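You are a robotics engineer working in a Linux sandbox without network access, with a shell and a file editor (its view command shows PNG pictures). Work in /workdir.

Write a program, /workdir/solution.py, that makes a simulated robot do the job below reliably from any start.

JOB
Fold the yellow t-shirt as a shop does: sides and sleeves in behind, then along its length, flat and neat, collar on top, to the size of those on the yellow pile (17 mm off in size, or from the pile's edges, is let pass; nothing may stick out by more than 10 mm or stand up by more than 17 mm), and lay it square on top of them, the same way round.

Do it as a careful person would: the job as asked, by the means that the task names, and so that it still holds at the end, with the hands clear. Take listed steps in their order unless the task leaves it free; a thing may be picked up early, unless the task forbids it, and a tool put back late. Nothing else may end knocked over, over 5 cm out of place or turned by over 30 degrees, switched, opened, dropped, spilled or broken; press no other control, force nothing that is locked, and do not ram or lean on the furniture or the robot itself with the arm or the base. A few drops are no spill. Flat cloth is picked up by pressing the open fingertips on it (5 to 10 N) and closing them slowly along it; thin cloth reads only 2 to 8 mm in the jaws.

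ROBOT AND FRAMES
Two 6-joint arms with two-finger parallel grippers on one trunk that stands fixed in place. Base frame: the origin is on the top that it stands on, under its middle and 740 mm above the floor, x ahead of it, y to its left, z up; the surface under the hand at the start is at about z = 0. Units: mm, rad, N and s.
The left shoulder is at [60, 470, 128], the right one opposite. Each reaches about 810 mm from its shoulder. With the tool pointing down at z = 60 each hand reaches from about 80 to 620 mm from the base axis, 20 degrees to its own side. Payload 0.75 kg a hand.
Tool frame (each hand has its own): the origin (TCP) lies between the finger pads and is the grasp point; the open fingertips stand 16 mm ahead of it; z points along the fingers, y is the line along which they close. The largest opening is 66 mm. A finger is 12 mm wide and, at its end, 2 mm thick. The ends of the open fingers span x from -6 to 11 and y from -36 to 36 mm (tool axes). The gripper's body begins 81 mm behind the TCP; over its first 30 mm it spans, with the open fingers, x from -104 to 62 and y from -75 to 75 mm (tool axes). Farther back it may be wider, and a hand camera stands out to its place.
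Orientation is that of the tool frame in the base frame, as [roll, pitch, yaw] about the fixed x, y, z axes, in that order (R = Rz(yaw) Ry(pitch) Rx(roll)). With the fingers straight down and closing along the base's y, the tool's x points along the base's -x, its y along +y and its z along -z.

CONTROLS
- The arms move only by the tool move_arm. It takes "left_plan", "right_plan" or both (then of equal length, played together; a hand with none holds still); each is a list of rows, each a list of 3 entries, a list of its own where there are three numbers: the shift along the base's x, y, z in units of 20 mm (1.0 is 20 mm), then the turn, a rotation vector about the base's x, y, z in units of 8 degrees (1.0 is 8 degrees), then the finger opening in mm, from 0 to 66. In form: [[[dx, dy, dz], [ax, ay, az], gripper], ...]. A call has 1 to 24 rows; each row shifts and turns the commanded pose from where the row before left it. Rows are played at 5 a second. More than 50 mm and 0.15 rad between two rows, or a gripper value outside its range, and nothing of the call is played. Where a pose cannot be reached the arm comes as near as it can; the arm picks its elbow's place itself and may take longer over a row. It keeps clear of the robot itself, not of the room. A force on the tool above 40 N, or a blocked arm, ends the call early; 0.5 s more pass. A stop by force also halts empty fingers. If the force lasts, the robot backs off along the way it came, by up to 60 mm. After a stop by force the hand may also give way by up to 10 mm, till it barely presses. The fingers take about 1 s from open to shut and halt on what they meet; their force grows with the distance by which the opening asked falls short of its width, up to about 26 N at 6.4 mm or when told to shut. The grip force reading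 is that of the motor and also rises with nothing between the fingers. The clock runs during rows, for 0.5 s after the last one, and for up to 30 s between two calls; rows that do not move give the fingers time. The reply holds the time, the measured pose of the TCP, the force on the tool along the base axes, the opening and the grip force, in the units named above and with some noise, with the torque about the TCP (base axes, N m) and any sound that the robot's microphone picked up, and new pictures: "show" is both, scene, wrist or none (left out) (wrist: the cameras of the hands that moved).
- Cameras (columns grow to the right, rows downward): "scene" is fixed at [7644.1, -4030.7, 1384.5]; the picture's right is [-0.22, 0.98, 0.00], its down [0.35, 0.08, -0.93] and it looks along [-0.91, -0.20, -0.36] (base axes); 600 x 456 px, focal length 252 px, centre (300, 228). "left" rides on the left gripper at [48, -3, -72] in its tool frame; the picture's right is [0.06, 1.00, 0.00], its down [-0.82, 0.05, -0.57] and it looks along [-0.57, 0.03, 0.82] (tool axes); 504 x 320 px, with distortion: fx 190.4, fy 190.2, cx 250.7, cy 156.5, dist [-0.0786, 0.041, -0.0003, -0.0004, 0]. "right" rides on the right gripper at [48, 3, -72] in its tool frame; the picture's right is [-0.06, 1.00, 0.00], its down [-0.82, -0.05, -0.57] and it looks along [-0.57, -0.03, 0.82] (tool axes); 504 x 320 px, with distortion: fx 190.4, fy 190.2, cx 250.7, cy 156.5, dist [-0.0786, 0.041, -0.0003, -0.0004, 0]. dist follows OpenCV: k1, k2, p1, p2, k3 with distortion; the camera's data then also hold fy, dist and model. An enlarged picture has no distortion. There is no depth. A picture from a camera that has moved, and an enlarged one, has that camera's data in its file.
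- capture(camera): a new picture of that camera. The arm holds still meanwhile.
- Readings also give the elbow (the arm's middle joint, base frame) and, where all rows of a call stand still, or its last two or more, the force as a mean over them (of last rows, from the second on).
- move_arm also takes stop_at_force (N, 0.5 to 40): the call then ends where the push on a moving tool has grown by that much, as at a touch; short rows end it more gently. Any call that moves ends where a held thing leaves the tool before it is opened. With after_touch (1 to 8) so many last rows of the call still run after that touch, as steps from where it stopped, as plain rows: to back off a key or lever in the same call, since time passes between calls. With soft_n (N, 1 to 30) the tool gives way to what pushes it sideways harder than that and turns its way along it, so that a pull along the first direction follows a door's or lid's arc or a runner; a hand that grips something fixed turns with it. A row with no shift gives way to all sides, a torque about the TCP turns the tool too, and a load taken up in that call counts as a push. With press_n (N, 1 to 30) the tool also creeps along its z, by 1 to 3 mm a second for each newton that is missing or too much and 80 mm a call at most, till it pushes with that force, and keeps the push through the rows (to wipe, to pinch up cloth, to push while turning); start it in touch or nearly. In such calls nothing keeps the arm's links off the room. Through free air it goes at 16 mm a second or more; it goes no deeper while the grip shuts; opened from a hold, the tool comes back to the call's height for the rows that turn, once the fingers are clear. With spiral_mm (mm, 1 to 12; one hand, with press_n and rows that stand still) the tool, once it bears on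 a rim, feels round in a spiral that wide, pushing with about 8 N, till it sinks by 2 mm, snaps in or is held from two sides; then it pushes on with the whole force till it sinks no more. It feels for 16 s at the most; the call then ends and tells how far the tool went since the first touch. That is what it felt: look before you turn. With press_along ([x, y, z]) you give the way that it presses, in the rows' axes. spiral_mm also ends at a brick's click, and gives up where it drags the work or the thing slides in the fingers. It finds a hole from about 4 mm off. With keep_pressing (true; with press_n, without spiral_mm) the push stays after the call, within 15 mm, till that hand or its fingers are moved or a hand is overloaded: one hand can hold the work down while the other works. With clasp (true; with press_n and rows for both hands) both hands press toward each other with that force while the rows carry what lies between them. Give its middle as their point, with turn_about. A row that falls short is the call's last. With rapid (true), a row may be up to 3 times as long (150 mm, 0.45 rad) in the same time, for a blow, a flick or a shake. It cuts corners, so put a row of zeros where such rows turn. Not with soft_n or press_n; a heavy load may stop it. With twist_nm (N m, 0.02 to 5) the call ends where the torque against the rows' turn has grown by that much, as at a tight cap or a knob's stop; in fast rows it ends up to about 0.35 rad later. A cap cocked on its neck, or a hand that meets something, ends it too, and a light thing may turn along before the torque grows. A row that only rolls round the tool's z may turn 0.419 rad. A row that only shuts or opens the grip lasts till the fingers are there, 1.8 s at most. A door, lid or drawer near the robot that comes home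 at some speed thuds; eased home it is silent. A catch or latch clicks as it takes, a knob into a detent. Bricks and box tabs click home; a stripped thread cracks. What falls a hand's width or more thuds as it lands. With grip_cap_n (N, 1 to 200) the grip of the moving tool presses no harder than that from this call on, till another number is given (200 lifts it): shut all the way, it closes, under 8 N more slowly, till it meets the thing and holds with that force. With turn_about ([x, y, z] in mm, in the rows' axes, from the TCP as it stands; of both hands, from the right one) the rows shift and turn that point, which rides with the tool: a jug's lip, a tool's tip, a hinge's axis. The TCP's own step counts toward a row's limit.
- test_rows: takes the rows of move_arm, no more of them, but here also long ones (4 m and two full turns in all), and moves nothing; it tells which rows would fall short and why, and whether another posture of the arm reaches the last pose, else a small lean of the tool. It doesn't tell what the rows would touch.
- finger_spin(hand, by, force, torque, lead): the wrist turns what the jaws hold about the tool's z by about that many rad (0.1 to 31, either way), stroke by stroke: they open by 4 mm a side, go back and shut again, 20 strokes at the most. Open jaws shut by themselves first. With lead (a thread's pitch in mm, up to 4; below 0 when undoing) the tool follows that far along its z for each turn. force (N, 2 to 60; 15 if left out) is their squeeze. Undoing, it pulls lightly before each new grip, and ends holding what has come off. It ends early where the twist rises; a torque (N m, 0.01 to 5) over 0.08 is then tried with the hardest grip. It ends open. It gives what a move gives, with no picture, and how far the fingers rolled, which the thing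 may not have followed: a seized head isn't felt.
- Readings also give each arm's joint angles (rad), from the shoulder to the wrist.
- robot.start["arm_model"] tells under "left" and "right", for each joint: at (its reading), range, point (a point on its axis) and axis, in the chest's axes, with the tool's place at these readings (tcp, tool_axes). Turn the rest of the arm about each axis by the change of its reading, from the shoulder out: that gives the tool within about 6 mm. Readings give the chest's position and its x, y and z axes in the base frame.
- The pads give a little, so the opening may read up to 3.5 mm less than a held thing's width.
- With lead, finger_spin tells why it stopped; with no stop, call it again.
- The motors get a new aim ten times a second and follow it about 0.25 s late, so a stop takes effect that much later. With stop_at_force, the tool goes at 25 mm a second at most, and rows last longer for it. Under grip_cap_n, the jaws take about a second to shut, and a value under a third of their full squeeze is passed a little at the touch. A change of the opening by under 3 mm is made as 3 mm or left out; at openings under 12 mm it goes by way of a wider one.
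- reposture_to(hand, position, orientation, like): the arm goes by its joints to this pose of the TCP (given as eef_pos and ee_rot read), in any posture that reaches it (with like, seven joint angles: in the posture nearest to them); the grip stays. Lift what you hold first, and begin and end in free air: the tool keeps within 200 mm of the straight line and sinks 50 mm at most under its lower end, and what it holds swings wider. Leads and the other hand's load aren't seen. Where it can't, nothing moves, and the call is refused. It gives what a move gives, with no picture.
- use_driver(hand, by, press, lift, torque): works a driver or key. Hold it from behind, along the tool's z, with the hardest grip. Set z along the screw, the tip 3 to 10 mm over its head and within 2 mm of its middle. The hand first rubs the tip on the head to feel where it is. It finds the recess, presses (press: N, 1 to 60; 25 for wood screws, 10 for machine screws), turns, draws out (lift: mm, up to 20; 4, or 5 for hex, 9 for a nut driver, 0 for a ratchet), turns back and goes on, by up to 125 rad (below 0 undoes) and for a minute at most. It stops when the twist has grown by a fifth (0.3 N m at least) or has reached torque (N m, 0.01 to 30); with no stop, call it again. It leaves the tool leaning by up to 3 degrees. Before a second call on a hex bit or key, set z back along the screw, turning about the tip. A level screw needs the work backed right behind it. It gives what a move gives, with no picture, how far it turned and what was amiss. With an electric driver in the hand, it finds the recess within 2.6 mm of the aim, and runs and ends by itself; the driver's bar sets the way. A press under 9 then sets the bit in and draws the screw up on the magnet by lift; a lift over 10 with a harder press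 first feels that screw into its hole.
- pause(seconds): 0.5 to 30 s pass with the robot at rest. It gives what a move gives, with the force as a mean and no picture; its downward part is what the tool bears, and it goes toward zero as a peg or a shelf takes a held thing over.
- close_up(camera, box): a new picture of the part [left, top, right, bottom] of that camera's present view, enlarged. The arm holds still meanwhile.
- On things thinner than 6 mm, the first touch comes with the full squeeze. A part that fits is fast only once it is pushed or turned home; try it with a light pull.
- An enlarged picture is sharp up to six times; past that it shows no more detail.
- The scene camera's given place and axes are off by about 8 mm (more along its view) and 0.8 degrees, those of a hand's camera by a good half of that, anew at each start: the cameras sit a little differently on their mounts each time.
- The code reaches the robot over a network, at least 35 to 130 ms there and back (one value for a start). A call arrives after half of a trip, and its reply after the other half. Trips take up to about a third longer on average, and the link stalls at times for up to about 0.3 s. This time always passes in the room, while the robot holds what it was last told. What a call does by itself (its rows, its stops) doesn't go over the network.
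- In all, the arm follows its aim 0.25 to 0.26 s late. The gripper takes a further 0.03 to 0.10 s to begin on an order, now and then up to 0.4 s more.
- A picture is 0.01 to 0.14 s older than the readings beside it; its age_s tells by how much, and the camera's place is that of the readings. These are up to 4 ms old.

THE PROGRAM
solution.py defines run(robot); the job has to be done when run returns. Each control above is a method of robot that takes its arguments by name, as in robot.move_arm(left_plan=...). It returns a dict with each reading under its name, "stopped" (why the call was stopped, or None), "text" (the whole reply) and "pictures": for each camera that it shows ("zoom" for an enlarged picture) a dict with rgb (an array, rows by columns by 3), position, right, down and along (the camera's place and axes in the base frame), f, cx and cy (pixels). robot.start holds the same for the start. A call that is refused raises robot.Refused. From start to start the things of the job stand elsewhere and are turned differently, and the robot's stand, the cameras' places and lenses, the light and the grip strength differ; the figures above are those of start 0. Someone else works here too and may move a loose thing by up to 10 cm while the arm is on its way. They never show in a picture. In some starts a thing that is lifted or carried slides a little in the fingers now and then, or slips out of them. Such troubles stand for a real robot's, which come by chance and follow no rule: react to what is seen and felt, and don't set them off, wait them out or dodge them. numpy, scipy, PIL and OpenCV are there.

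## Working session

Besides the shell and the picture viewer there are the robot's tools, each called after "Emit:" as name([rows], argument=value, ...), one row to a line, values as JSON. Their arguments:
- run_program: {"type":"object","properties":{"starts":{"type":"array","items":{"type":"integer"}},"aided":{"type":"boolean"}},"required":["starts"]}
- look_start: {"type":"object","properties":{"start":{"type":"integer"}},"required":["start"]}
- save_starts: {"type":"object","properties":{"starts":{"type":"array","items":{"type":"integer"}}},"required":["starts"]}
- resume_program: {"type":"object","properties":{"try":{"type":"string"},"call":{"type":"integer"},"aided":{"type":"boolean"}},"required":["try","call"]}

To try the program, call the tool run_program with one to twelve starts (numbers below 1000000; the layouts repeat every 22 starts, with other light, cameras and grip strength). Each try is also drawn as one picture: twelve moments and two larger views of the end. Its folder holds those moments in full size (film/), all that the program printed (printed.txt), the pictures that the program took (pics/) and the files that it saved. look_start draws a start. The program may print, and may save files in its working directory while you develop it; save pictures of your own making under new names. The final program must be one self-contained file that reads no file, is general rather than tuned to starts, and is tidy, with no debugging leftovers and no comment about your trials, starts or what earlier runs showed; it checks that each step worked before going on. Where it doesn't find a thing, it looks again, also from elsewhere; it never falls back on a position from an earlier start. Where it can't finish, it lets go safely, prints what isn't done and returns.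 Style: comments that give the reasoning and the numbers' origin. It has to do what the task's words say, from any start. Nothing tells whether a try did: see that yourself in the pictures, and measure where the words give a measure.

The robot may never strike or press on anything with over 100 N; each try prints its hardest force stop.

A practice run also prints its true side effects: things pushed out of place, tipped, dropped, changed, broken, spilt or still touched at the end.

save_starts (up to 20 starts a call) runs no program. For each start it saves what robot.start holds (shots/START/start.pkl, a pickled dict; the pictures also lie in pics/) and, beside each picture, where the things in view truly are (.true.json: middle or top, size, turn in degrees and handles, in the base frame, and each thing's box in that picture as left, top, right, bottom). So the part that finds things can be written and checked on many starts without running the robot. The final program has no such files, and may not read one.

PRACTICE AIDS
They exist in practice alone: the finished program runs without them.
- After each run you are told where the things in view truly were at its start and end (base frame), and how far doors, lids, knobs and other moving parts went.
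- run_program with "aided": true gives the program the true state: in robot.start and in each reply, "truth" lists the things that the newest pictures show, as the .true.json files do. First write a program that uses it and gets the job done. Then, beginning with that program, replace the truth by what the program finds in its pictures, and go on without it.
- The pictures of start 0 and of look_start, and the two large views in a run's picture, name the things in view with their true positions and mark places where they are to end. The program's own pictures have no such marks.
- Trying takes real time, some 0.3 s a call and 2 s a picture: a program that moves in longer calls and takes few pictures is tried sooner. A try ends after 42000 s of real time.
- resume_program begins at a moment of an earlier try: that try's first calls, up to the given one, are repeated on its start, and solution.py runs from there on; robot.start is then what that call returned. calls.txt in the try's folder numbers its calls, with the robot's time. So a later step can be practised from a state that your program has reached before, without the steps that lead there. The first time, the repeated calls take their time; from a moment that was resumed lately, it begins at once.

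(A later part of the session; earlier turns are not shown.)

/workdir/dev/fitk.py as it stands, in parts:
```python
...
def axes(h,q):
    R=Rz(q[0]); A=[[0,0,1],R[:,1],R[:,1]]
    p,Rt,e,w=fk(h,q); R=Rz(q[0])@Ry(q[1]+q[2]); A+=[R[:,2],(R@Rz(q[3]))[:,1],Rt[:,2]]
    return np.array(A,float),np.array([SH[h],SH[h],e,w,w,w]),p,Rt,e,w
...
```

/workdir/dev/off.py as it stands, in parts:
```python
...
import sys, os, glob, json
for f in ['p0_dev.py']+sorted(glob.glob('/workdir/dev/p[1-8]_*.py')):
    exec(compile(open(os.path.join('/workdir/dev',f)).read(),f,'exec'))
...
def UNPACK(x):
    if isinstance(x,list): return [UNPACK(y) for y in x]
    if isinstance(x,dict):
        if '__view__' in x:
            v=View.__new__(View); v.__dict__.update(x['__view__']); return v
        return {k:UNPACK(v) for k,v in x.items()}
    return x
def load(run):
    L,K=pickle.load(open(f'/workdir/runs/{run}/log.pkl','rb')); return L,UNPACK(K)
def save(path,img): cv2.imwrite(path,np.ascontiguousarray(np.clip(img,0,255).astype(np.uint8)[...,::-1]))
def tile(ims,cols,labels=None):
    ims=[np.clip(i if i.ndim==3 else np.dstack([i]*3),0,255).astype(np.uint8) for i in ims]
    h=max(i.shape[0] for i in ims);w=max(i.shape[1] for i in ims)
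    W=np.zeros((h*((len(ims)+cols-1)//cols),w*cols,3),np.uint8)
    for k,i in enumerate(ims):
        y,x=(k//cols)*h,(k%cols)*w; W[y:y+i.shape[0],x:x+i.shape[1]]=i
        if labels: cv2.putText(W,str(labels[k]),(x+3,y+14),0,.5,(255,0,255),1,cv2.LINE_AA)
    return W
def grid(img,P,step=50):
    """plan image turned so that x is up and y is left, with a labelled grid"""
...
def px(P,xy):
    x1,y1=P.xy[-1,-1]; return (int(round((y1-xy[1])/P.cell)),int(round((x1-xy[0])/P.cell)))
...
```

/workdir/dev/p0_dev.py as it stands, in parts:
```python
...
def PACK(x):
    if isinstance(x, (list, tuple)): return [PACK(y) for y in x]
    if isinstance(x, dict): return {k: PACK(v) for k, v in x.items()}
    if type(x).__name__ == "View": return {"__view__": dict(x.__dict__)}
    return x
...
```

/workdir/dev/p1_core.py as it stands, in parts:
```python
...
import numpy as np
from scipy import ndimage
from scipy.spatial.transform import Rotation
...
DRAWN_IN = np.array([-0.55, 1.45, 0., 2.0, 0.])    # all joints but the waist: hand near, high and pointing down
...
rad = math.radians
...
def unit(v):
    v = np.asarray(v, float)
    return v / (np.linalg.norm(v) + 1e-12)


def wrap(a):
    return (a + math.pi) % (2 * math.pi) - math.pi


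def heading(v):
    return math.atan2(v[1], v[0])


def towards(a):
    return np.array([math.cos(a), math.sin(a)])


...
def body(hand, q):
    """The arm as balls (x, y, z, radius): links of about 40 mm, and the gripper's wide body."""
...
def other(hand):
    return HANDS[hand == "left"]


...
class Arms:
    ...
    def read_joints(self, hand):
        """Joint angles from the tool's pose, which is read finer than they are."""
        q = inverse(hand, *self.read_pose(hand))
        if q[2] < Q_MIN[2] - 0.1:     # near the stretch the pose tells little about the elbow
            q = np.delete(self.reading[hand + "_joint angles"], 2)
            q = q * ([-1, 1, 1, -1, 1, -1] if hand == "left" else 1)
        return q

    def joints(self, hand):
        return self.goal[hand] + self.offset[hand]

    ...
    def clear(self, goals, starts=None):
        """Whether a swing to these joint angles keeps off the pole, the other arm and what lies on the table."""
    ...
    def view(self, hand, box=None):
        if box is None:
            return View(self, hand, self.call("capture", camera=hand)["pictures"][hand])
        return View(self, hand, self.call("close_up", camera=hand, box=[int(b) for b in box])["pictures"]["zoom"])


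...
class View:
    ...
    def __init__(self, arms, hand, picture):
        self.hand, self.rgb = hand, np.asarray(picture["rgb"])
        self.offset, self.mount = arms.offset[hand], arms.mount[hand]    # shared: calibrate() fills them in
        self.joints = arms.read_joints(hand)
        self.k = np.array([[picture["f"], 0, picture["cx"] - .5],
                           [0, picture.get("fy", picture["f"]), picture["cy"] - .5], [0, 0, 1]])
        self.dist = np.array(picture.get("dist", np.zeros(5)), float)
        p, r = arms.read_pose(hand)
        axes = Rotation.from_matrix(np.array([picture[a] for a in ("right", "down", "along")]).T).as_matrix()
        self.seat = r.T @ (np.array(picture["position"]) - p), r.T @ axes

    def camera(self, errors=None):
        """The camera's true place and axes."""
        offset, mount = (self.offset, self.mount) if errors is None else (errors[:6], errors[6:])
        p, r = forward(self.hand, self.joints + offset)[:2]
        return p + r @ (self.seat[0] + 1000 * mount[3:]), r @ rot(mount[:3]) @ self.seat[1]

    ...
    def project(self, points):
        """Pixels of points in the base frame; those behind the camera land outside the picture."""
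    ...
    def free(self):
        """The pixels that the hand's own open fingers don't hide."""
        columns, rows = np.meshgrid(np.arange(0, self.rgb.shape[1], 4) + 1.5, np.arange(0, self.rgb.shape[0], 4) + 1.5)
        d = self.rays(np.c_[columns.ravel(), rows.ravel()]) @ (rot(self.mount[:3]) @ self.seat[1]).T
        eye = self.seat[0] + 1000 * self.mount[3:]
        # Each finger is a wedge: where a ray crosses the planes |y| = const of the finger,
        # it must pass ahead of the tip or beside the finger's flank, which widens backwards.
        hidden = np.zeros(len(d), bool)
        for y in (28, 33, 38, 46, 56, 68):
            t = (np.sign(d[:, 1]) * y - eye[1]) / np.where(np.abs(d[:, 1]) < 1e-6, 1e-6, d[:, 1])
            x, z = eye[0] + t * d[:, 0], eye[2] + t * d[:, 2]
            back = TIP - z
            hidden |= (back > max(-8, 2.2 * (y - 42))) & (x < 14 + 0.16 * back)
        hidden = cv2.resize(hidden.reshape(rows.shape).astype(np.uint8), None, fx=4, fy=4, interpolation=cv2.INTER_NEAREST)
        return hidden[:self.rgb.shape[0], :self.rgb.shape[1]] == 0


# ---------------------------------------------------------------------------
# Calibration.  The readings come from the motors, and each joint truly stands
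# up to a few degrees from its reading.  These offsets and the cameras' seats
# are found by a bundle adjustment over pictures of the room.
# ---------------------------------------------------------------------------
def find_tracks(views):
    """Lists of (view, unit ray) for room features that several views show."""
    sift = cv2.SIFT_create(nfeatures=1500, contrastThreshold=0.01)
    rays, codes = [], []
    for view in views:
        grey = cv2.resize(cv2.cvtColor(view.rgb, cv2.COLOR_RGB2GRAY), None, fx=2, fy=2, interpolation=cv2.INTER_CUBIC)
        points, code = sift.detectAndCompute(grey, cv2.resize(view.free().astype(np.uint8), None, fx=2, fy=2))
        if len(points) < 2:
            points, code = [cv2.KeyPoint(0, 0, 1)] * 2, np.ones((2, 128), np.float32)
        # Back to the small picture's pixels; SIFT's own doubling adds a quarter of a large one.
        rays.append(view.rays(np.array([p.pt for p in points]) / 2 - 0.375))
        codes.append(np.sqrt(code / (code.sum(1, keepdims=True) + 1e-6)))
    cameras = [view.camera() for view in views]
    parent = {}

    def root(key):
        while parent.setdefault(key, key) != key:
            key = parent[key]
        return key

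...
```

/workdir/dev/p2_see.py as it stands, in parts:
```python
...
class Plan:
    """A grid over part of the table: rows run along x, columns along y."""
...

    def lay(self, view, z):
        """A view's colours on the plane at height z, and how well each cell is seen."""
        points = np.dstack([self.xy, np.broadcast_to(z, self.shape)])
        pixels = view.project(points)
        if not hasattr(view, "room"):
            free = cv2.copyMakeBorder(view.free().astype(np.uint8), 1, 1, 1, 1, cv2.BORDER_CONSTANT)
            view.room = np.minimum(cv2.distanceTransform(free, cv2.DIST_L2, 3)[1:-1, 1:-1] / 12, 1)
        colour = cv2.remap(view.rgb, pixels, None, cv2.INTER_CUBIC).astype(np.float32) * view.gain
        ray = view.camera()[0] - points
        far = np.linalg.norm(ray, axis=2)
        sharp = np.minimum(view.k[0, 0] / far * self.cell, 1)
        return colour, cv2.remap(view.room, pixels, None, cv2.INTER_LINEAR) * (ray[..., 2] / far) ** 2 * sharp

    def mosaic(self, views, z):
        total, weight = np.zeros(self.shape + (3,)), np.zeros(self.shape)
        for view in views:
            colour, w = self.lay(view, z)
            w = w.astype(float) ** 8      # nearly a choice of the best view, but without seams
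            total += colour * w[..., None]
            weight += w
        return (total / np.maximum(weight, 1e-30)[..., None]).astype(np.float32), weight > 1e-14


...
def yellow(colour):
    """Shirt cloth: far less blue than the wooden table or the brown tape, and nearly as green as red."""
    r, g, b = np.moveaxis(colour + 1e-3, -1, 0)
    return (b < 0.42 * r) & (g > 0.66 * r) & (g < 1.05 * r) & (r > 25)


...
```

```bash
cd /workdir/dev; python3 - <<'E'
s=open('p2_see.py').read()
a=s.index('        if not hasattr(view, "room"):'); b=s.index('        colour = cv2.remap(view.rgb')
s=s[:a]+s[b:]
s=s.replace('''        return colour, cv2.remap(view.room, pixels,''','''        return colour, cv2.remap(view.usable(hidden), pixels,''')
s=s.replace("def lay(self, view, z):","def lay(self, view, z, hidden=()):").replace("def mosaic(self, views, z):","def mosaic(self, views, z, hidden=()):").replace("self.lay(view, z)","self.lay(view, z, hidden)")
s=s.replace('''    def lay(self''','''    def read(self, image, points):
        """An image's values at points given in millimetres."""
        index = (np.asarray(points)[..., :2] - self.origin) / self.cell
        return ndimage.map_coordinates(image, np.moveaxis(index, -1, 0), order=1, mode="nearest")

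    def depth(self, mask):
        """The distance from a mask's edge in millimetres, positive inside."""
        inner, outer = (cv2.distanceTransform(m.astype(np.uint8), cv2.DIST_L2, 5) for m in (mask, ~mask))
        return np.where(mask, inner - .5, .5 - outer) * self.cell

    def opened(self, mask, radius):
        """The mask without its parts that are too narrow for a disc."""
        return self.depth(self.depth(mask) > radius) > -radius

    def closed(self, mask, radius):
        return ~self.opened(~mask, radius)

    def lay(self''')
open('p2_see.py','w').write(s)
s=open('p1_core.py').read()
s=s.replace('''        self.joints = arms.read_joints(hand)
''','''        self.joints = arms.read_joints(hand)
        self.fellow = arms.joints(other(hand))
        self.gain, self.unhidden = np.ones(3, np.float32), None
''')
s=s.replace('''        return hidden[:self.rgb.shape[0], :self.rgb.shape[1]] == 0
''','''        return hidden[:self.rgb.shape[0], :self.rgb.shape[1]] == 0

    def blot(self, mask, points):
        """Clears the part of a mask that a convex body covers."""
        c, r = self.camera()
        v = (points - c) @ r
        ahead = v[:, 2] > 0.35 * np.linalg.norm(v, axis=1)
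        if ahead.sum() > 2:
            v = v[ahead, :2] / v[ahead, 2:]
            r2 = (v * v).sum(1, keepdims=True)
            pixels = v * (1 + self.dist[0] * r2 + self.dist[1] * r2 * r2) * np.diag(self.k)[:2] + self.k[:2, 2]
            cv2.fillConvexPoly(mask, cv2.convexHull(pixels.round().astype(np.int32)), 0)

    def usable(self, bodies=()):
        """A weight for each pixel: 0 where the robot or one of the convex bodies is in the way, 1 well clear."""
        if self.unhidden is None:
            self.unhidden = self.free().astype(np.uint8)
            ball = np.array([unit(d) for d in itertools.product((-1, 0, 1), repeat=3)])
            balls = [*body(other(self.hand), self.fellow), *((0, 0, z, 45) for z in range(20, 500, 40))]
            for *centre, radius in balls:
                self.blot(self.unhidden, centre + ball * (radius + 12))
        mask = self.unhidden.copy()
        for points in bodies:
            self.blot(mask, points)
        mask = cv2.copyMakeBorder(mask, 1, 1, 1, 1, cv2.BORDER_CONSTANT)
        return np.minimum(cv2.distanceTransform(mask, cv2.DIST_L2, 3)[1:-1, 1:-1] / 12, 1)
''')
open('p1_core.py','w').write(s)
s=open('off.py').read()
s=s.replace("v.__dict__.update(x['__view__']); return v","v.fellow=np.r_[0,DRAWN_IN]; v.unhidden=None; v.gain=np.ones(3,np.float32); v.__dict__.update(x['__view__']); return v")
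open('off.py','w').write(s)
s=open('p0_dev.py').read()
s=s.replace('{"__view__": dict(x.__dict__)}','{"__view__": {**x.__dict__, "unhidden": None}}')
open('p0_dev.py','w').write(s)
E
cat > p3_shape.py <<'E'


# ---------------------------------------------------------------------------
# The shirt's outline.  In the shirt's own frame u runs from the collar's two
# tips towards the hem and v across, from the middle line.
# ---------------------------------------------------------------------------
LENGTH, WIDTH = 430., 290.      # of the spread shirt's body, measured in plan views
# Half of the yoke's outline as (u, v): the back of the neck, the collar's tip and the sloping shoulder.
HALF_YOKE = np.array([(12.5, 0), (12.3, 8), (11.6, 16), (10.3, 24), (8.3, 32), (5.6, 40), (2.8, 47), (1.5, 52),
                      (5, 57), (9, 63), (13, 71), (17, 79), (21, 87), (26, 97), (31, 108)])
YOKE = np.vstack([HALF_YOKE, HALF_YOKE[1:] * [1, -1]])


class Frame:
    """A place and a heading on the table."""

    def __init__(self, origin, angle):
        self.origin, self.angle = np.asarray(origin, float), float(angle)
        self.axes = np.array([towards(angle), towards(angle + math.pi / 2)])

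    def world(self, uv):
        return self.origin + np.asarray(uv, float) @ self.axes

    def local(self, xy):
        return (np.asarray(xy)[..., :2] - self.origin) @ self.axes.T


class Shape:
    """A patch of cloth in a plan view."""

    def __init__(self, plan, colour, mask):
        self.plan, self.colour, self.mask = plan, colour, mask
        self.depth = cv2.GaussianBlur(plan.depth(mask), (0, 0), 0.8)
        self.points = plan.xy[mask]
        self.area = len(self.points) * plan.cell ** 2
        outline = max(cv2.findContours(mask.astype(np.uint8), cv2.RETR_EXTERNAL, cv2.CHAIN_APPROX_NONE)[0], key=len)
        self.outline = plan.origin + plan.cell * outline[:, 0, ::-1]
        self.centre = self.points.mean(0)

    def inside(self, points):
        return self.plan.read(self.depth, points)

    def inward(self, point, radius=30):
        """The direction in which the cloth lies, seen from a point of its edge."""
        return unit(self.points[np.linalg.norm(self.points - point, axis=1) < radius].mean(0) - point)

    def printed(self):
        """The points that show the print's blue lettering."""
        r, g, b = np.moveaxis(self.colour, -1, 0)
        return self.plan.xy[(self.depth > 4) & (b > 0.72 * r) & (b > 0.9 * g) & (g < 150)]

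    def fit_yoke(self, span=115, body=150):
        """The frame that puts the yoke's outline on this one, and the mean miss in millimetres.

        The yoke is compared out to `span` on each side, and cloth has to follow it as far as `body`.
        """
        yoke = YOKE[np.abs(YOKE[:, 1]) < span]
        chest = np.mgrid[45:body + 1:35, -60:61:40].reshape(2, -1).T

        def misses(pose):
            frame = Frame(pose[:2], pose[2] / 100)
            return np.r_[self.inside(frame.world(yoke)), np.minimum(self.inside(frame.world(chest)), 0) / 2]

        def cost(pose):
            return np.minimum(np.abs(misses(pose)), 8).sum() / len(yoke)

        # Any point of the outline may be the back of the neck; the chord across it gives the heading.
        points = self.outline[::2]
        reach = int(22 / self.plan.cell)
        chords = np.roll(points, reach, 0) - np.roll(points, -reach, 0)
        angles = np.arctan2(chords[:, 0], -chords[:, 1])
        ahead = np.c_[np.cos(angles), np.sin(angles)]
        flip = self.inside(points + 25 * ahead) < self.inside(points - 25 * ahead)
        angles, ahead[flip] = angles + math.pi * flip, -ahead[flip]
        starts = sorted(np.c_[points - HALF_YOKE[0, 0] * ahead, 100 * angles], key=cost)[:6]
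        best = min((optimize.least_squares(misses, s, loss="cauchy", f_scale=1.5, diff_step=None, max_nfev=15,
                                           jac=lambda p: np.array([misses(p + e) - misses(p - e)
                                                                   for e in np.eye(3) / 2]).T).x
                    for s in starts), key=cost)
        return Frame(best[:2], wrap(best[2] / 100)), cost(best)


def cloth_patches(plan, views, z, hidden=()):
    """The patches of shirt cloth in a plan view at height z, the largest first."""
    colour, seen = plan.mosaic(views, z, hidden)
    mask = plan.opened(yellow(colour) & seen, 3)
    # The print is not yellow: close over its strokes, and fill what is enclosed.
    lettering = (plan.depth(mask) > -9) & seen & (colour[..., 2] > 0.72 * colour[..., 0]) & (colour[..., 1] < 0.92 * colour[..., 2])
    mask = ndimage.binary_fill_holes(plan.closed(mask, 3) | (plan.closed(mask, 12) & lettering))
    labels, count = ndimage.label(mask)
    sizes = np.bincount(labels.ravel(), minlength=count + 1)[1:] * plan.cell ** 2
    return [Shape(plan, colour, labels == k + 1) for k in np.argsort(-sizes) if sizes[k] > 8000]
E
sed -i 's/^from scipy import ndimage$/from scipy import ndimage, optimize/' p1_core.py
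cat > t10.py <<'E'
from off import *
import time
ims=[];lab=[];res=[]
box=np.array([[*Frame((229,-265),rad(-28)).world((a*125,b*105)),z] for a in(-1,1) for b in(-1,1) for z in(0,66)])
for key in ('one','two','three'):
  for s in (13,35,57,79,101,123,145,167,189,211,233,255):
    L,K=load(f'014_start{s}')
    if key not in K: continue
    t=time.time()
    P=Plan((350,165),np.array([290,290]),1.5)
    S=cloth_patches(P,K[key],5,[box])[0]; t1=time.time()
    F,c=S.fit_yoke(); T=K[key+'_T']
    uv=F.local(S.points)
    print(key,s,F.origin,round(np.degrees(F.angle),1),round(c,2),'neck',F.local(T['neck']),'len',[uv[np.abs(uv[:,1]-v)<5,0].max().round() if (np.abs(uv[:,1]-v)<5).any() else 0 for v in(-70,0,70)],'area',S.area,'print',len(S.printed()),round(t1-t,2),round(time.time()-t1,2))
    if c<2.5: res.append(S.inside(F.world(YOKE)))
    if key=='two':
        im=grid(S.colour,P,100)
        for p in S.outline: cv2.circle(im,px(P,p),0,(255,0,0))
        for p in F.world(np.r_[YOKE,[[u,v] for u in range(30,430,10) for v in(-92,92)]]): cv2.circle(im,px(P,p),1,(0,0,255))
        ims.append(im); lab.append(s)
print(np.median(res,0))
save('/tmp/a.png',tile(ims,4,lab))
E
python3 t10.py
```

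```text
one 13 [139.76 104.4 ] -22.6 3.38 neck [84.86 54.37] len [np.float64(101.0), np.float64(219.0), np.float64(307.0)] area 82809.0 print 0 0.33 0.05
one 35 [377.39  32.13] 104.0 3.63 neck [125.01 109.42] len [np.float64(275.0), np.float64(283.0), np.float64(292.0)] area 85788.0 print 0 0.31 0.05
one 57 [138.96 108.19] -23.1 3.26 neck [101.57  47.45] len [np.float64(122.0), np.float64(198.0), np.float64(277.0)] area 79958.25 print 0 0.28 0.04
one 79 [136.07  96.36] -18.2 3.48 neck [85.03 51.75] len [np.float64(103.0), np.float64(244.0), np.float64(312.0)] area 87061.5 print 0 0.31 0.05
one 101 [140.86 101.29] -24.0 3.18 neck [73.54 56.46] len [np.float64(102.0), np.float64(205.0), np.float64(294.0)] area 83157.75 print 0 0.3 0.04
one 123 [137.83 104.4 ] -23.7 3.23 neck [79.14 53.99] len [np.float64(103.0), np.float64(216.0), np.float64(294.0)] area 86107.5 print 0 0.24 0.04
one 145 [133.62 101.62] -22.0 3.32 neck [86.03 57.75] len [np.float64(99.0), np.float64(216.0), np.float64(305.0)] area 84003.75 print 0 0.25 0.04
one 167 [133.5  104.97] -22.8 3.34 neck [85.46 58.66] len [np.float64(119.0), np.float64(206.0), np.float64(296.0)] area 83220.75 print 0 0.26 0.04
one 189 [135.17 101.94] -18.5 3.33 neck [90.82 55.79] len [np.float64(101.0), np.float64(232.0), np.float64(315.0)] area 85965.75 print 0 0.26 0.05
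one 211 [133.16  96.5 ] -21.1 3.13 neck [87.36 62.06] len [np.float64(97.0), np.float64(227.0), np.float64(310.0)] area 92943.0 print 0 0.26 0.05
one 233 [136.42 104.71] -23.0 3.19 neck [83.99 54.43] len [np.float64(125.0), np.float64(203.0), np.float64(302.0)] area 87907.5 print 0 0.27 0.05
one 255 [135.59 103.62] -25.9 3.56 neck [79.58 61.38] len [np.float64(109.0), np.float64(206.0), np.float64(290.0)] area 83164.5 print 0 0.25 0.05
two 13 [167.14 184.56] -10.7 0.58 neck [ 9.55 -2.84] len [np.float64(417.0), np.float64(422.0), np.float64(424.0)] area 111582.0 print 0 0.22 0.04
two 35 [162.84 141.23] -7.2 0.62 neck [9.99 2.03] len [np.float64(426.0), np.float64(415.0), np.float64(405.0)] area 117108.0 print 0 0.24 0.04
two 57 [160.27 206.72] -13.4 0.68 neck [ 8.38 -1.83] len [np.float64(428.0), np.float64(427.0), np.float64(422.0)] area 112866.75 print 0 0.29 0.04
two 79 [160.64 186.06] -12.8 1.46 neck [ 8.21 -7.42] len [np.float64(432.0), np.float64(424.0), np.float64(419.0)] area 119407.5 print 0 0.26 0.04
two 101 [170.69 179.05] -8.0 0.88 neck [9.23 1.23] len [np.float64(426.0), np.float64(428.0), np.float64(424.0)] area 112441.5 print 0 0.25 0.05
two 123 [160.97 152.71] -11.1 0.74 neck [ 9.38 -0.92] len [np.float64(413.0), np.float64(412.0), np.float64(410.0)] area 116358.75 print 0 0.24 0.04
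two 145 [166.61 195.88] -10.6 1.37 neck [ 8.15 -3.44] len [np.float64(296.0), np.float64(329.0), np.float64(379.0)] area 82473.75 print 0 0.24 0.04
two 167 [187.95 272.6 ] -28.7 3.07 neck [  25.29 -104.28] len [np.float64(467.0), np.float64(426.0), np.float64(391.0)] area 96405.75 print 0 0.39 0.05
two 189 [210.01 242.01] -31.4 3.5 neck [  2.56 -40.64] len [np.float64(372.0), np.float64(435.0), np.float64(391.0)] area 108186.75 print 0 0.26 0.05
two 211 [171.24 167.74] -10.7 0.57 neck [10.71  1.27] len [np.float64(412.0), np.float64(414.0), np.float64(410.0)] area 126632.25 print 0 0.18 0.04
two 233 [172.76 166.95] -9.2 1.06 neck [10.61  4.81] len [np.float64(416.0), np.float64(406.0), np.float64(401.0)] area 120919.5 print 0 0.28 0.04
two 255 [168.66 159.55] -8.9 1.12 neck [ 9.62 -1.08] len [np.float64(433.0), np.float64(427.0), np.float64(423.0)] area 114662.25 print 0 0.24 0.04
three 13 [365.58 -41.5 ] 65.2 3.77 neck [ 77.9  152.21] len [np.float64(184.0), np.float64(116.0), np.float64(100.0)] area 36033.75 print 0 0.27 0.05
three 35 [217.53  34.12] 64.0 1.68 neck [ 70.05 116.05] len [np.float64(347.0), np.float64(308.0), np.float64(278.0)] area 118149.75 print 0 0.33 0.04
three 57 [522.61  -0.84] 145.8 3.2 neck [212.72 150.64] len [np.float64(87.0), np.float64(213.0), np.float64(289.0)] area 48042.0 print 0 0.27 0.04
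three 79 [525.83 -23.7 ] 141.2 3.35 neck [241.75 165.04] len [np.float64(152.0), np.float64(227.0), np.float64(293.0)] area 55179.0 print 0 0.24 0.05
three 101 [145.55 197.01] -10.7 1.62 neck [10.08  2.92] len [np.float64(421.0), np.float64(417.0), np.float64(418.0)] area 114151.5 print 0 0.26 0.05
three 123 [158.94 113.12] -0.3 2.6 neck [ 8.06 -1.07] len [np.float64(369.0), np.float64(378.0), np.float64(385.0)] area 113388.75 print 0 0.28 0.04
three 145 [384.68 -43.13] 81.0 3.6 neck [ 65.5  149.77] len [np.float64(101.0), np.float64(137.0), np.float64(142.0)] area 30912.75 print 0 0.25 0.05
three 189 [156.52 174.86] 11.0 2.21 neck [ 9.33 -1.68] len [np.float64(375.0), np.float64(392.0), np.float64(317.0)] area 114972.75 print 0 0.26 0.04
three 211 [117.18 188.39] -9.4 0.8 neck [11.06 -0.59] len [np.float64(424.0), np.float64(429.0), np.float64(430.0)] area 130835.25 print 0 0.25 0.04
three 233 [157.35 179.61] -9.9 3.22 neck [22.33 -7.89] len [np.float64(408.0), np.float64(407.0), np.float64(403.0)] area 107149.5 print 0 0.28 0.04
three 255 [179.23 237.49] -12.7 3.35 neck [  27.5  -109.12] len [np.float64(384.0), np.float64(382.0), np.float64(367.0)] area 108929.25 print 0 0.26 0.04
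[ 0.12  0.1   0.09 -0.07 -0.18 -0.51  0.08  1.2   0.58  0.1  -0.25 -0.32 -0.13  0.16  0.11 -0.03  0.04 -0.24 -0.22 -0.62 -0.24  0.13  0.08  0.14 -0.38 -0.16  0.65  0.64 -0.04]
```

View /tmp/a.png

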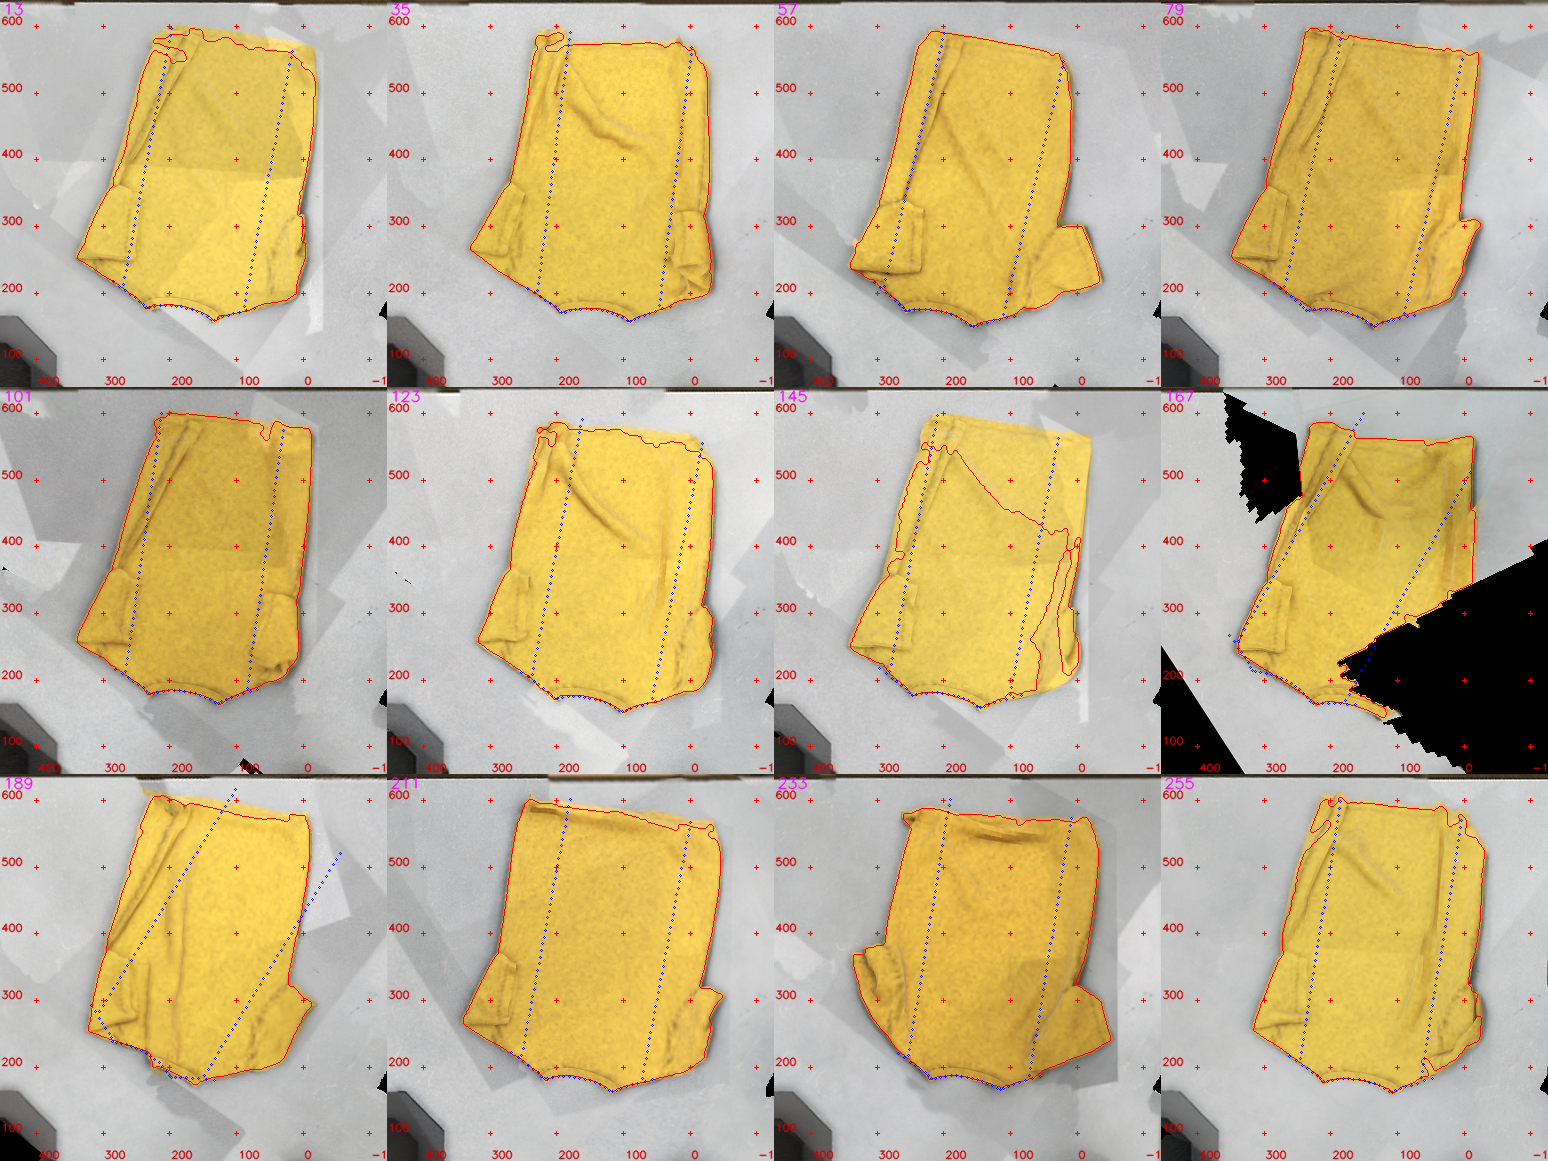

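```bash
cd /workdir/dev; cat > t11.py <<'E'
from off import *
def samp(v,pts):
    u=v.project(pts).round().astype(int); ok=(u[:,0]>=0)&(u[:,0]<504)&(u[:,1]>=0)&(u[:,1]<320); u=u[ok]; u=u[v.free()[u[:,1],u[:,0]]]
    return v.rgb[u[:,1],u[:,0]]*v.gain
Y=lambda c:1-2*c[:,2]/(c[:,0]+c[:,1])
H=lambda c:(c[:,1]-c[:,2])/(c[:,0]-c[:,2]+1e-3)
g=lambda x0,x1,y0,y1:np.stack(np.mgrid[x0:x1:4,y0:y1:4,0:1],-1).reshape(-1,3)
for s in (13,35,57,79,101,123,145,167,189,211,233,255):
    L,K=load(f'014_start{s}')
    for h in HANDS:
        V=[v for v in K['two'] if v.hand==h and v.k[0,0]<250]
        for v in V[:2]:
            c=samp(v,g(250,550,40,210)); w=samp(v,g(625,660,-100,400)); t=samp(v,g(300,550,340,420))
            if len(c)>100: print(s,h[0],(200/v.gain).round(),'cloth',np.percentile(Y(c),[2,50,98]),np.percentile(H(c),[2,50,98]),'wood',(np.percentile(Y(w),[50,98]),np.median(H(w)).round(2)) if len(w)>50 else '','tab',np.percentile(Y(t),[2,98]) if len(t)>50 else '')
ims=[]
for s in (13,35,145,233,101,211):
    L,K=load(f'014_start{s}'); P=Plan((160,170),np.array([60,110]),.7); m=P.mosaic(K['one'],8)[0]; ims.append(grid(m,P,100))
    c=m.reshape(-1,3); c=c[(np.abs(P.xy.reshape(-1,2)-(150,150))<(12,50)).all(1)]; k=c[:,1]<np.percentile(c[:,1],20); print(s,np.median(c[k],0),np.percentile(c,80,axis=0))
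save('/tmp/a.png',tile(ims,3))
E
python3 t11.py
```

```text
13 l [181. 186. 185.] cloth [0.48 0.56 0.59] [0.75 0.78 0.79] wood (array([0.11, 0.38]), np.float32(0.62)) tab [-0.    0.01]
13 l [197. 202. 201.] cloth [0.44 0.55 0.59] [0.75 0.77 0.79] wood (array([0.14, 0.41]), np.float32(0.62)) tab [-0.    0.01]
13 r [204. 190. 184.] cloth [0.5  0.54 0.58] [0.74 0.77 0.8 ] wood (array([0.23, 0.47]), np.float32(0.62)) tab [-0.01  0.02]
13 r [178. 166. 160.] cloth [0.52 0.56 0.59] [0.75 0.78 0.8 ] wood (array([0.26, 0.48]), np.float32(0.58)) tab [-0.02  0.02]
35 l [174. 171. 170.] cloth [0.54 0.6  0.67] [0.72 0.78 0.81] wood (array([0.14, 0.33]), np.float32(0.63)) tab [-0.02  0.01]
35 l [167. 165. 164.] cloth [0.53 0.6  0.69] [0.71 0.77 0.8 ] wood (array([0.1 , 0.37]), np.float32(0.62)) tab [-0.02  0.02]
35 r [158. 163. 165.] cloth [0.55 0.59 0.63] [0.72 0.77 0.79] wood (array([0.26, 0.37]), np.float32(0.62)) tab [-0.01  0.01]
35 r [155. 160. 162.] cloth [0.58 0.6  0.63] [0.75 0.77 0.79] wood (array([0.18, 0.45]), np.float32(0.58)) tab [-0.01  0.01]
57 l [138. 147. 155.] cloth [0.54 0.6  0.64] [0.73 0.77 0.79] wood (array([0.08, 0.31]), np.float32(0.61)) tab [-0.01  0.01]
57 l [147. 157. 166.] cloth [0.54 0.6  0.63] [0.73 0.76 0.78] wood (array([0.03, 0.33]), np.float32(0.62)) tab [-0.01  0.01]
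57 r [143. 149. 156.] cloth [0.52 0.57 0.62] [0.71 0.75 0.77] wood (array([0.16, 0.39]), np.float32(0.56)) tab [-0.01  0.01]
57 r [145. 150. 157.] cloth [0.54 0.59 0.62] [0.72 0.76 0.78] wood (array([0.15, 0.43]), np.float32(0.57)) tab [-0.02  0.01]
79 l [167. 175. 179.] cloth [0.52 0.59 0.63] [0.7  0.75 0.77] wood (array([0.16, 0.43]), np.float32(0.58)) tab [-0.01  0.01]
79 l [166. 174. 179.] cloth [0.49 0.59 0.62] [0.73 0.75 0.77] wood (array([0.15, 0.47]), np.float32(0.59)) tab [-0.01  0.01]
79 r [132. 150. 165.] cloth [0.54 0.58 0.63] [0.71 0.75 0.76] wood (array([0.14, 0.32]), np.float32(0.6)) tab [-0.01  0.01]
79 r [129. 147. 161.] cloth [0.54 0.59 0.65] [0.68 0.74 0.76] wood (array([0.24, 0.38]), np.float32(0.58)) tab [-0.02  0.09]
101 l [158. 159. 159.] cloth [0.57 0.61 0.65] [0.73 0.78 0.8 ] wood (array([0.14, 0.34]), np.float32(0.61)) tab [-0.01  0.02]
101 l [151. 152. 152.] cloth [0.56 0.6  0.64] [0.74 0.78 0.8 ] wood (array([0.08, 0.36]), np.float32(0.61)) tab [-0.01  0.02]
101 r [167. 164. 162.] cloth [0.56 0.6  0.65] [0.71 0.77 0.79] wood (array([0.23, 0.37]), np.float32(0.61)) tab [-0.01  0.02]
101 r [149. 146. 144.] cloth [0.54 0.61 0.66] [0.71 0.76 0.79] wood (array([0.18, 0.48]), np.float32(0.59)) tab [-0.02  0.06]
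123 l [162. 174. 176.] cloth [0.55 0.59 0.67] [0.7  0.77 0.79] wood (array([0.05, 0.3 ]), np.float32(0.62)) tab [-0.02  0.02]
123 l [160. 172. 174.] cloth [0.53 0.59 0.69] [0.68 0.77 0.79] wood (array([0.03, 0.31]), np.float32(0.6)) tab [-0.02  0.01]
123 r [140. 148. 149.] cloth [0.54 0.59 0.66] [0.7  0.77 0.78] wood (array([0.27, 0.57]), np.float32(0.62)) tab [-0.    0.02]
123 r [150. 158. 157.] cloth [0.54 0.59 0.65] [0.71 0.77 0.78] wood (array([0.27, 0.5 ]), np.float32(0.61)) tab [-0.02 -0.  ]
145 l [181. 185. 188.] cloth [0.46 0.55 0.59] [0.75 0.78 0.8 ] wood (array([0.13, 0.35]), np.float32(0.62)) tab [-0.01  0.01]
145 l [189. 194. 197.] cloth [0.44 0.54 0.58] [0.74 0.77 0.79] wood (array([0.1 , 0.38]), np.float32(0.61)) tab [-0.01  0.02]
145 r [191. 190. 192.] cloth [0.49 0.54 0.56] [0.75 0.77 0.78] wood (array([0.21, 0.35]), np.float32(0.6)) tab [-0.01  0.01]
145 r [158. 157. 159.] cloth [0.5  0.56 0.58] [0.75 0.77 0.78] wood (array([0.26, 0.46]), np.float32(0.62)) tab [-0.01  0.04]
167 l [168. 168. 168.] cloth [0.28 0.62 0.67] [0.65 0.77 0.8 ] wood (array([0.27, 0.52]), np.float32(0.63)) tab 
167 l [176. 176. 176.] cloth [0.54 0.62 0.67] [0.68 0.78 0.81] wood (array([0.18, 0.47]), np.float32(0.63)) tab 
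167 r [171. 171. 171.] cloth [0.47 0.59 0.67] [0.71 0.78 0.82] wood (array([0.06, 0.41]), np.float32(0.64)) tab [-0.03 -0.  ]
167 r [182. 182. 182.] cloth [0.5  0.58 0.66] [0.73 0.8  0.83] wood (array([0.06, 0.4 ]), np.float32(0.65)) tab 
189 l [143. 144. 144.] cloth [0.57 0.6  0.63] [0.71 0.77 0.79] wood (array([0.1 , 0.32]), np.float32(0.61)) tab [-0.01  0.01]
189 l [155. 156. 156.] cloth [0.53 0.59 0.63] [0.72 0.77 0.79] wood (array([0.06, 0.34]), np.float32(0.62)) tab [-0.    0.02]
189 r [135. 137. 137.] cloth [0.53 0.59 0.73] [0.67 0.76 0.78] wood (array([0.26, 0.55]), np.float32(0.59)) tab [-0.01  0.01]
189 r [125. 126. 126.] cloth [0.52 0.61 0.73] [0.66 0.77 0.79] wood (array([0.27, 0.59]), np.float32(0.59)) tab [-0.02  0.01]
211 l [154. 167. 175.] cloth [0.57 0.59 0.62] [0.73 0.75 0.77] wood (array([0.25, 0.45]), np.float32(0.57)) tab [-0.01  0.01]
211 l [154. 167. 176.] cloth [0.56 0.59 0.62] [0.72 0.75 0.77] wood  tab [-0.01  0.02]
211 r [160. 163. 163.] cloth [0.56 0.59 0.61] [0.73 0.74 0.75] wood (array([0.27, 0.33]), np.float32(0.57)) tab [-0.    0.15]
211 r [164. 166. 166.] cloth [0.56 0.59 0.61] [0.73 0.74 0.76] wood (array([0.3 , 0.42]), np.float32(0.57)) tab [-0.01  0.12]
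233 l [163. 153. 144.] cloth [0.55 0.62 0.66] [0.7  0.75 0.77] wood (array([0.28, 0.49]), np.float32(0.59)) tab [-0.    0.01]
233 l [157. 147. 138.] cloth [0.53 0.61 0.66] [0.7  0.76 0.77] wood (array([0.28, 0.53]), np.float32(0.59)) tab [-0.01  0.01]
233 r [150. 155. 152.] cloth [0.55 0.61 0.67] [0.69 0.74 0.76] wood (array([0.26, 0.34]), np.float32(0.58)) tab [-0.    0.19]
233 r [161. 166. 163.] cloth [0.55 0.61 0.66] [0.68 0.74 0.76] wood (array([0.28, 0.42]), np.float32(0.58)) tab [-0.    0.36]
255 l [163. 166. 166.] cloth [0.48 0.56 0.63] [0.74 0.77 0.78] wood (array([0.21, 0.33]), np.float32(0.62)) tab [-0.01  0.01]
255 l [174. 177. 178.] cloth [0.47 0.56 0.63] [0.74 0.77 0.79] wood (array([0.11, 0.36]), np.float32(0.64)) tab [-0.    0.01]
255 r [149. 158. 160.] cloth [0.5  0.55 0.64] [0.75 0.77 0.79] wood (array([0.23, 0.5 ]), np.float32(0.64)) tab [-0.01  0.01]
255 r [148. 157. 159.] cloth [0.52 0.56 0.66] [0.74 0.77 0.79] wood (array([0.25, 0.48]), np.float32(0.63)) tab [-0.01  0.01]
13 [128.95 118.56 135.19] [204.46 177.08 133.48]
35 [131.1  117.17 131.98] [225.08 187.29 131.81]
145 [133.16 122.28 133.8 ] [204.67 177.77 132.33]
233 [113.18 102.22 116.12] [205.72 164.29 114.8 ]
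101 [114.83 103.92 118.51] [196.62 160.15 117.97]
211 [123.66 112.41 130.49] [229.81 185.94 129.62]
```

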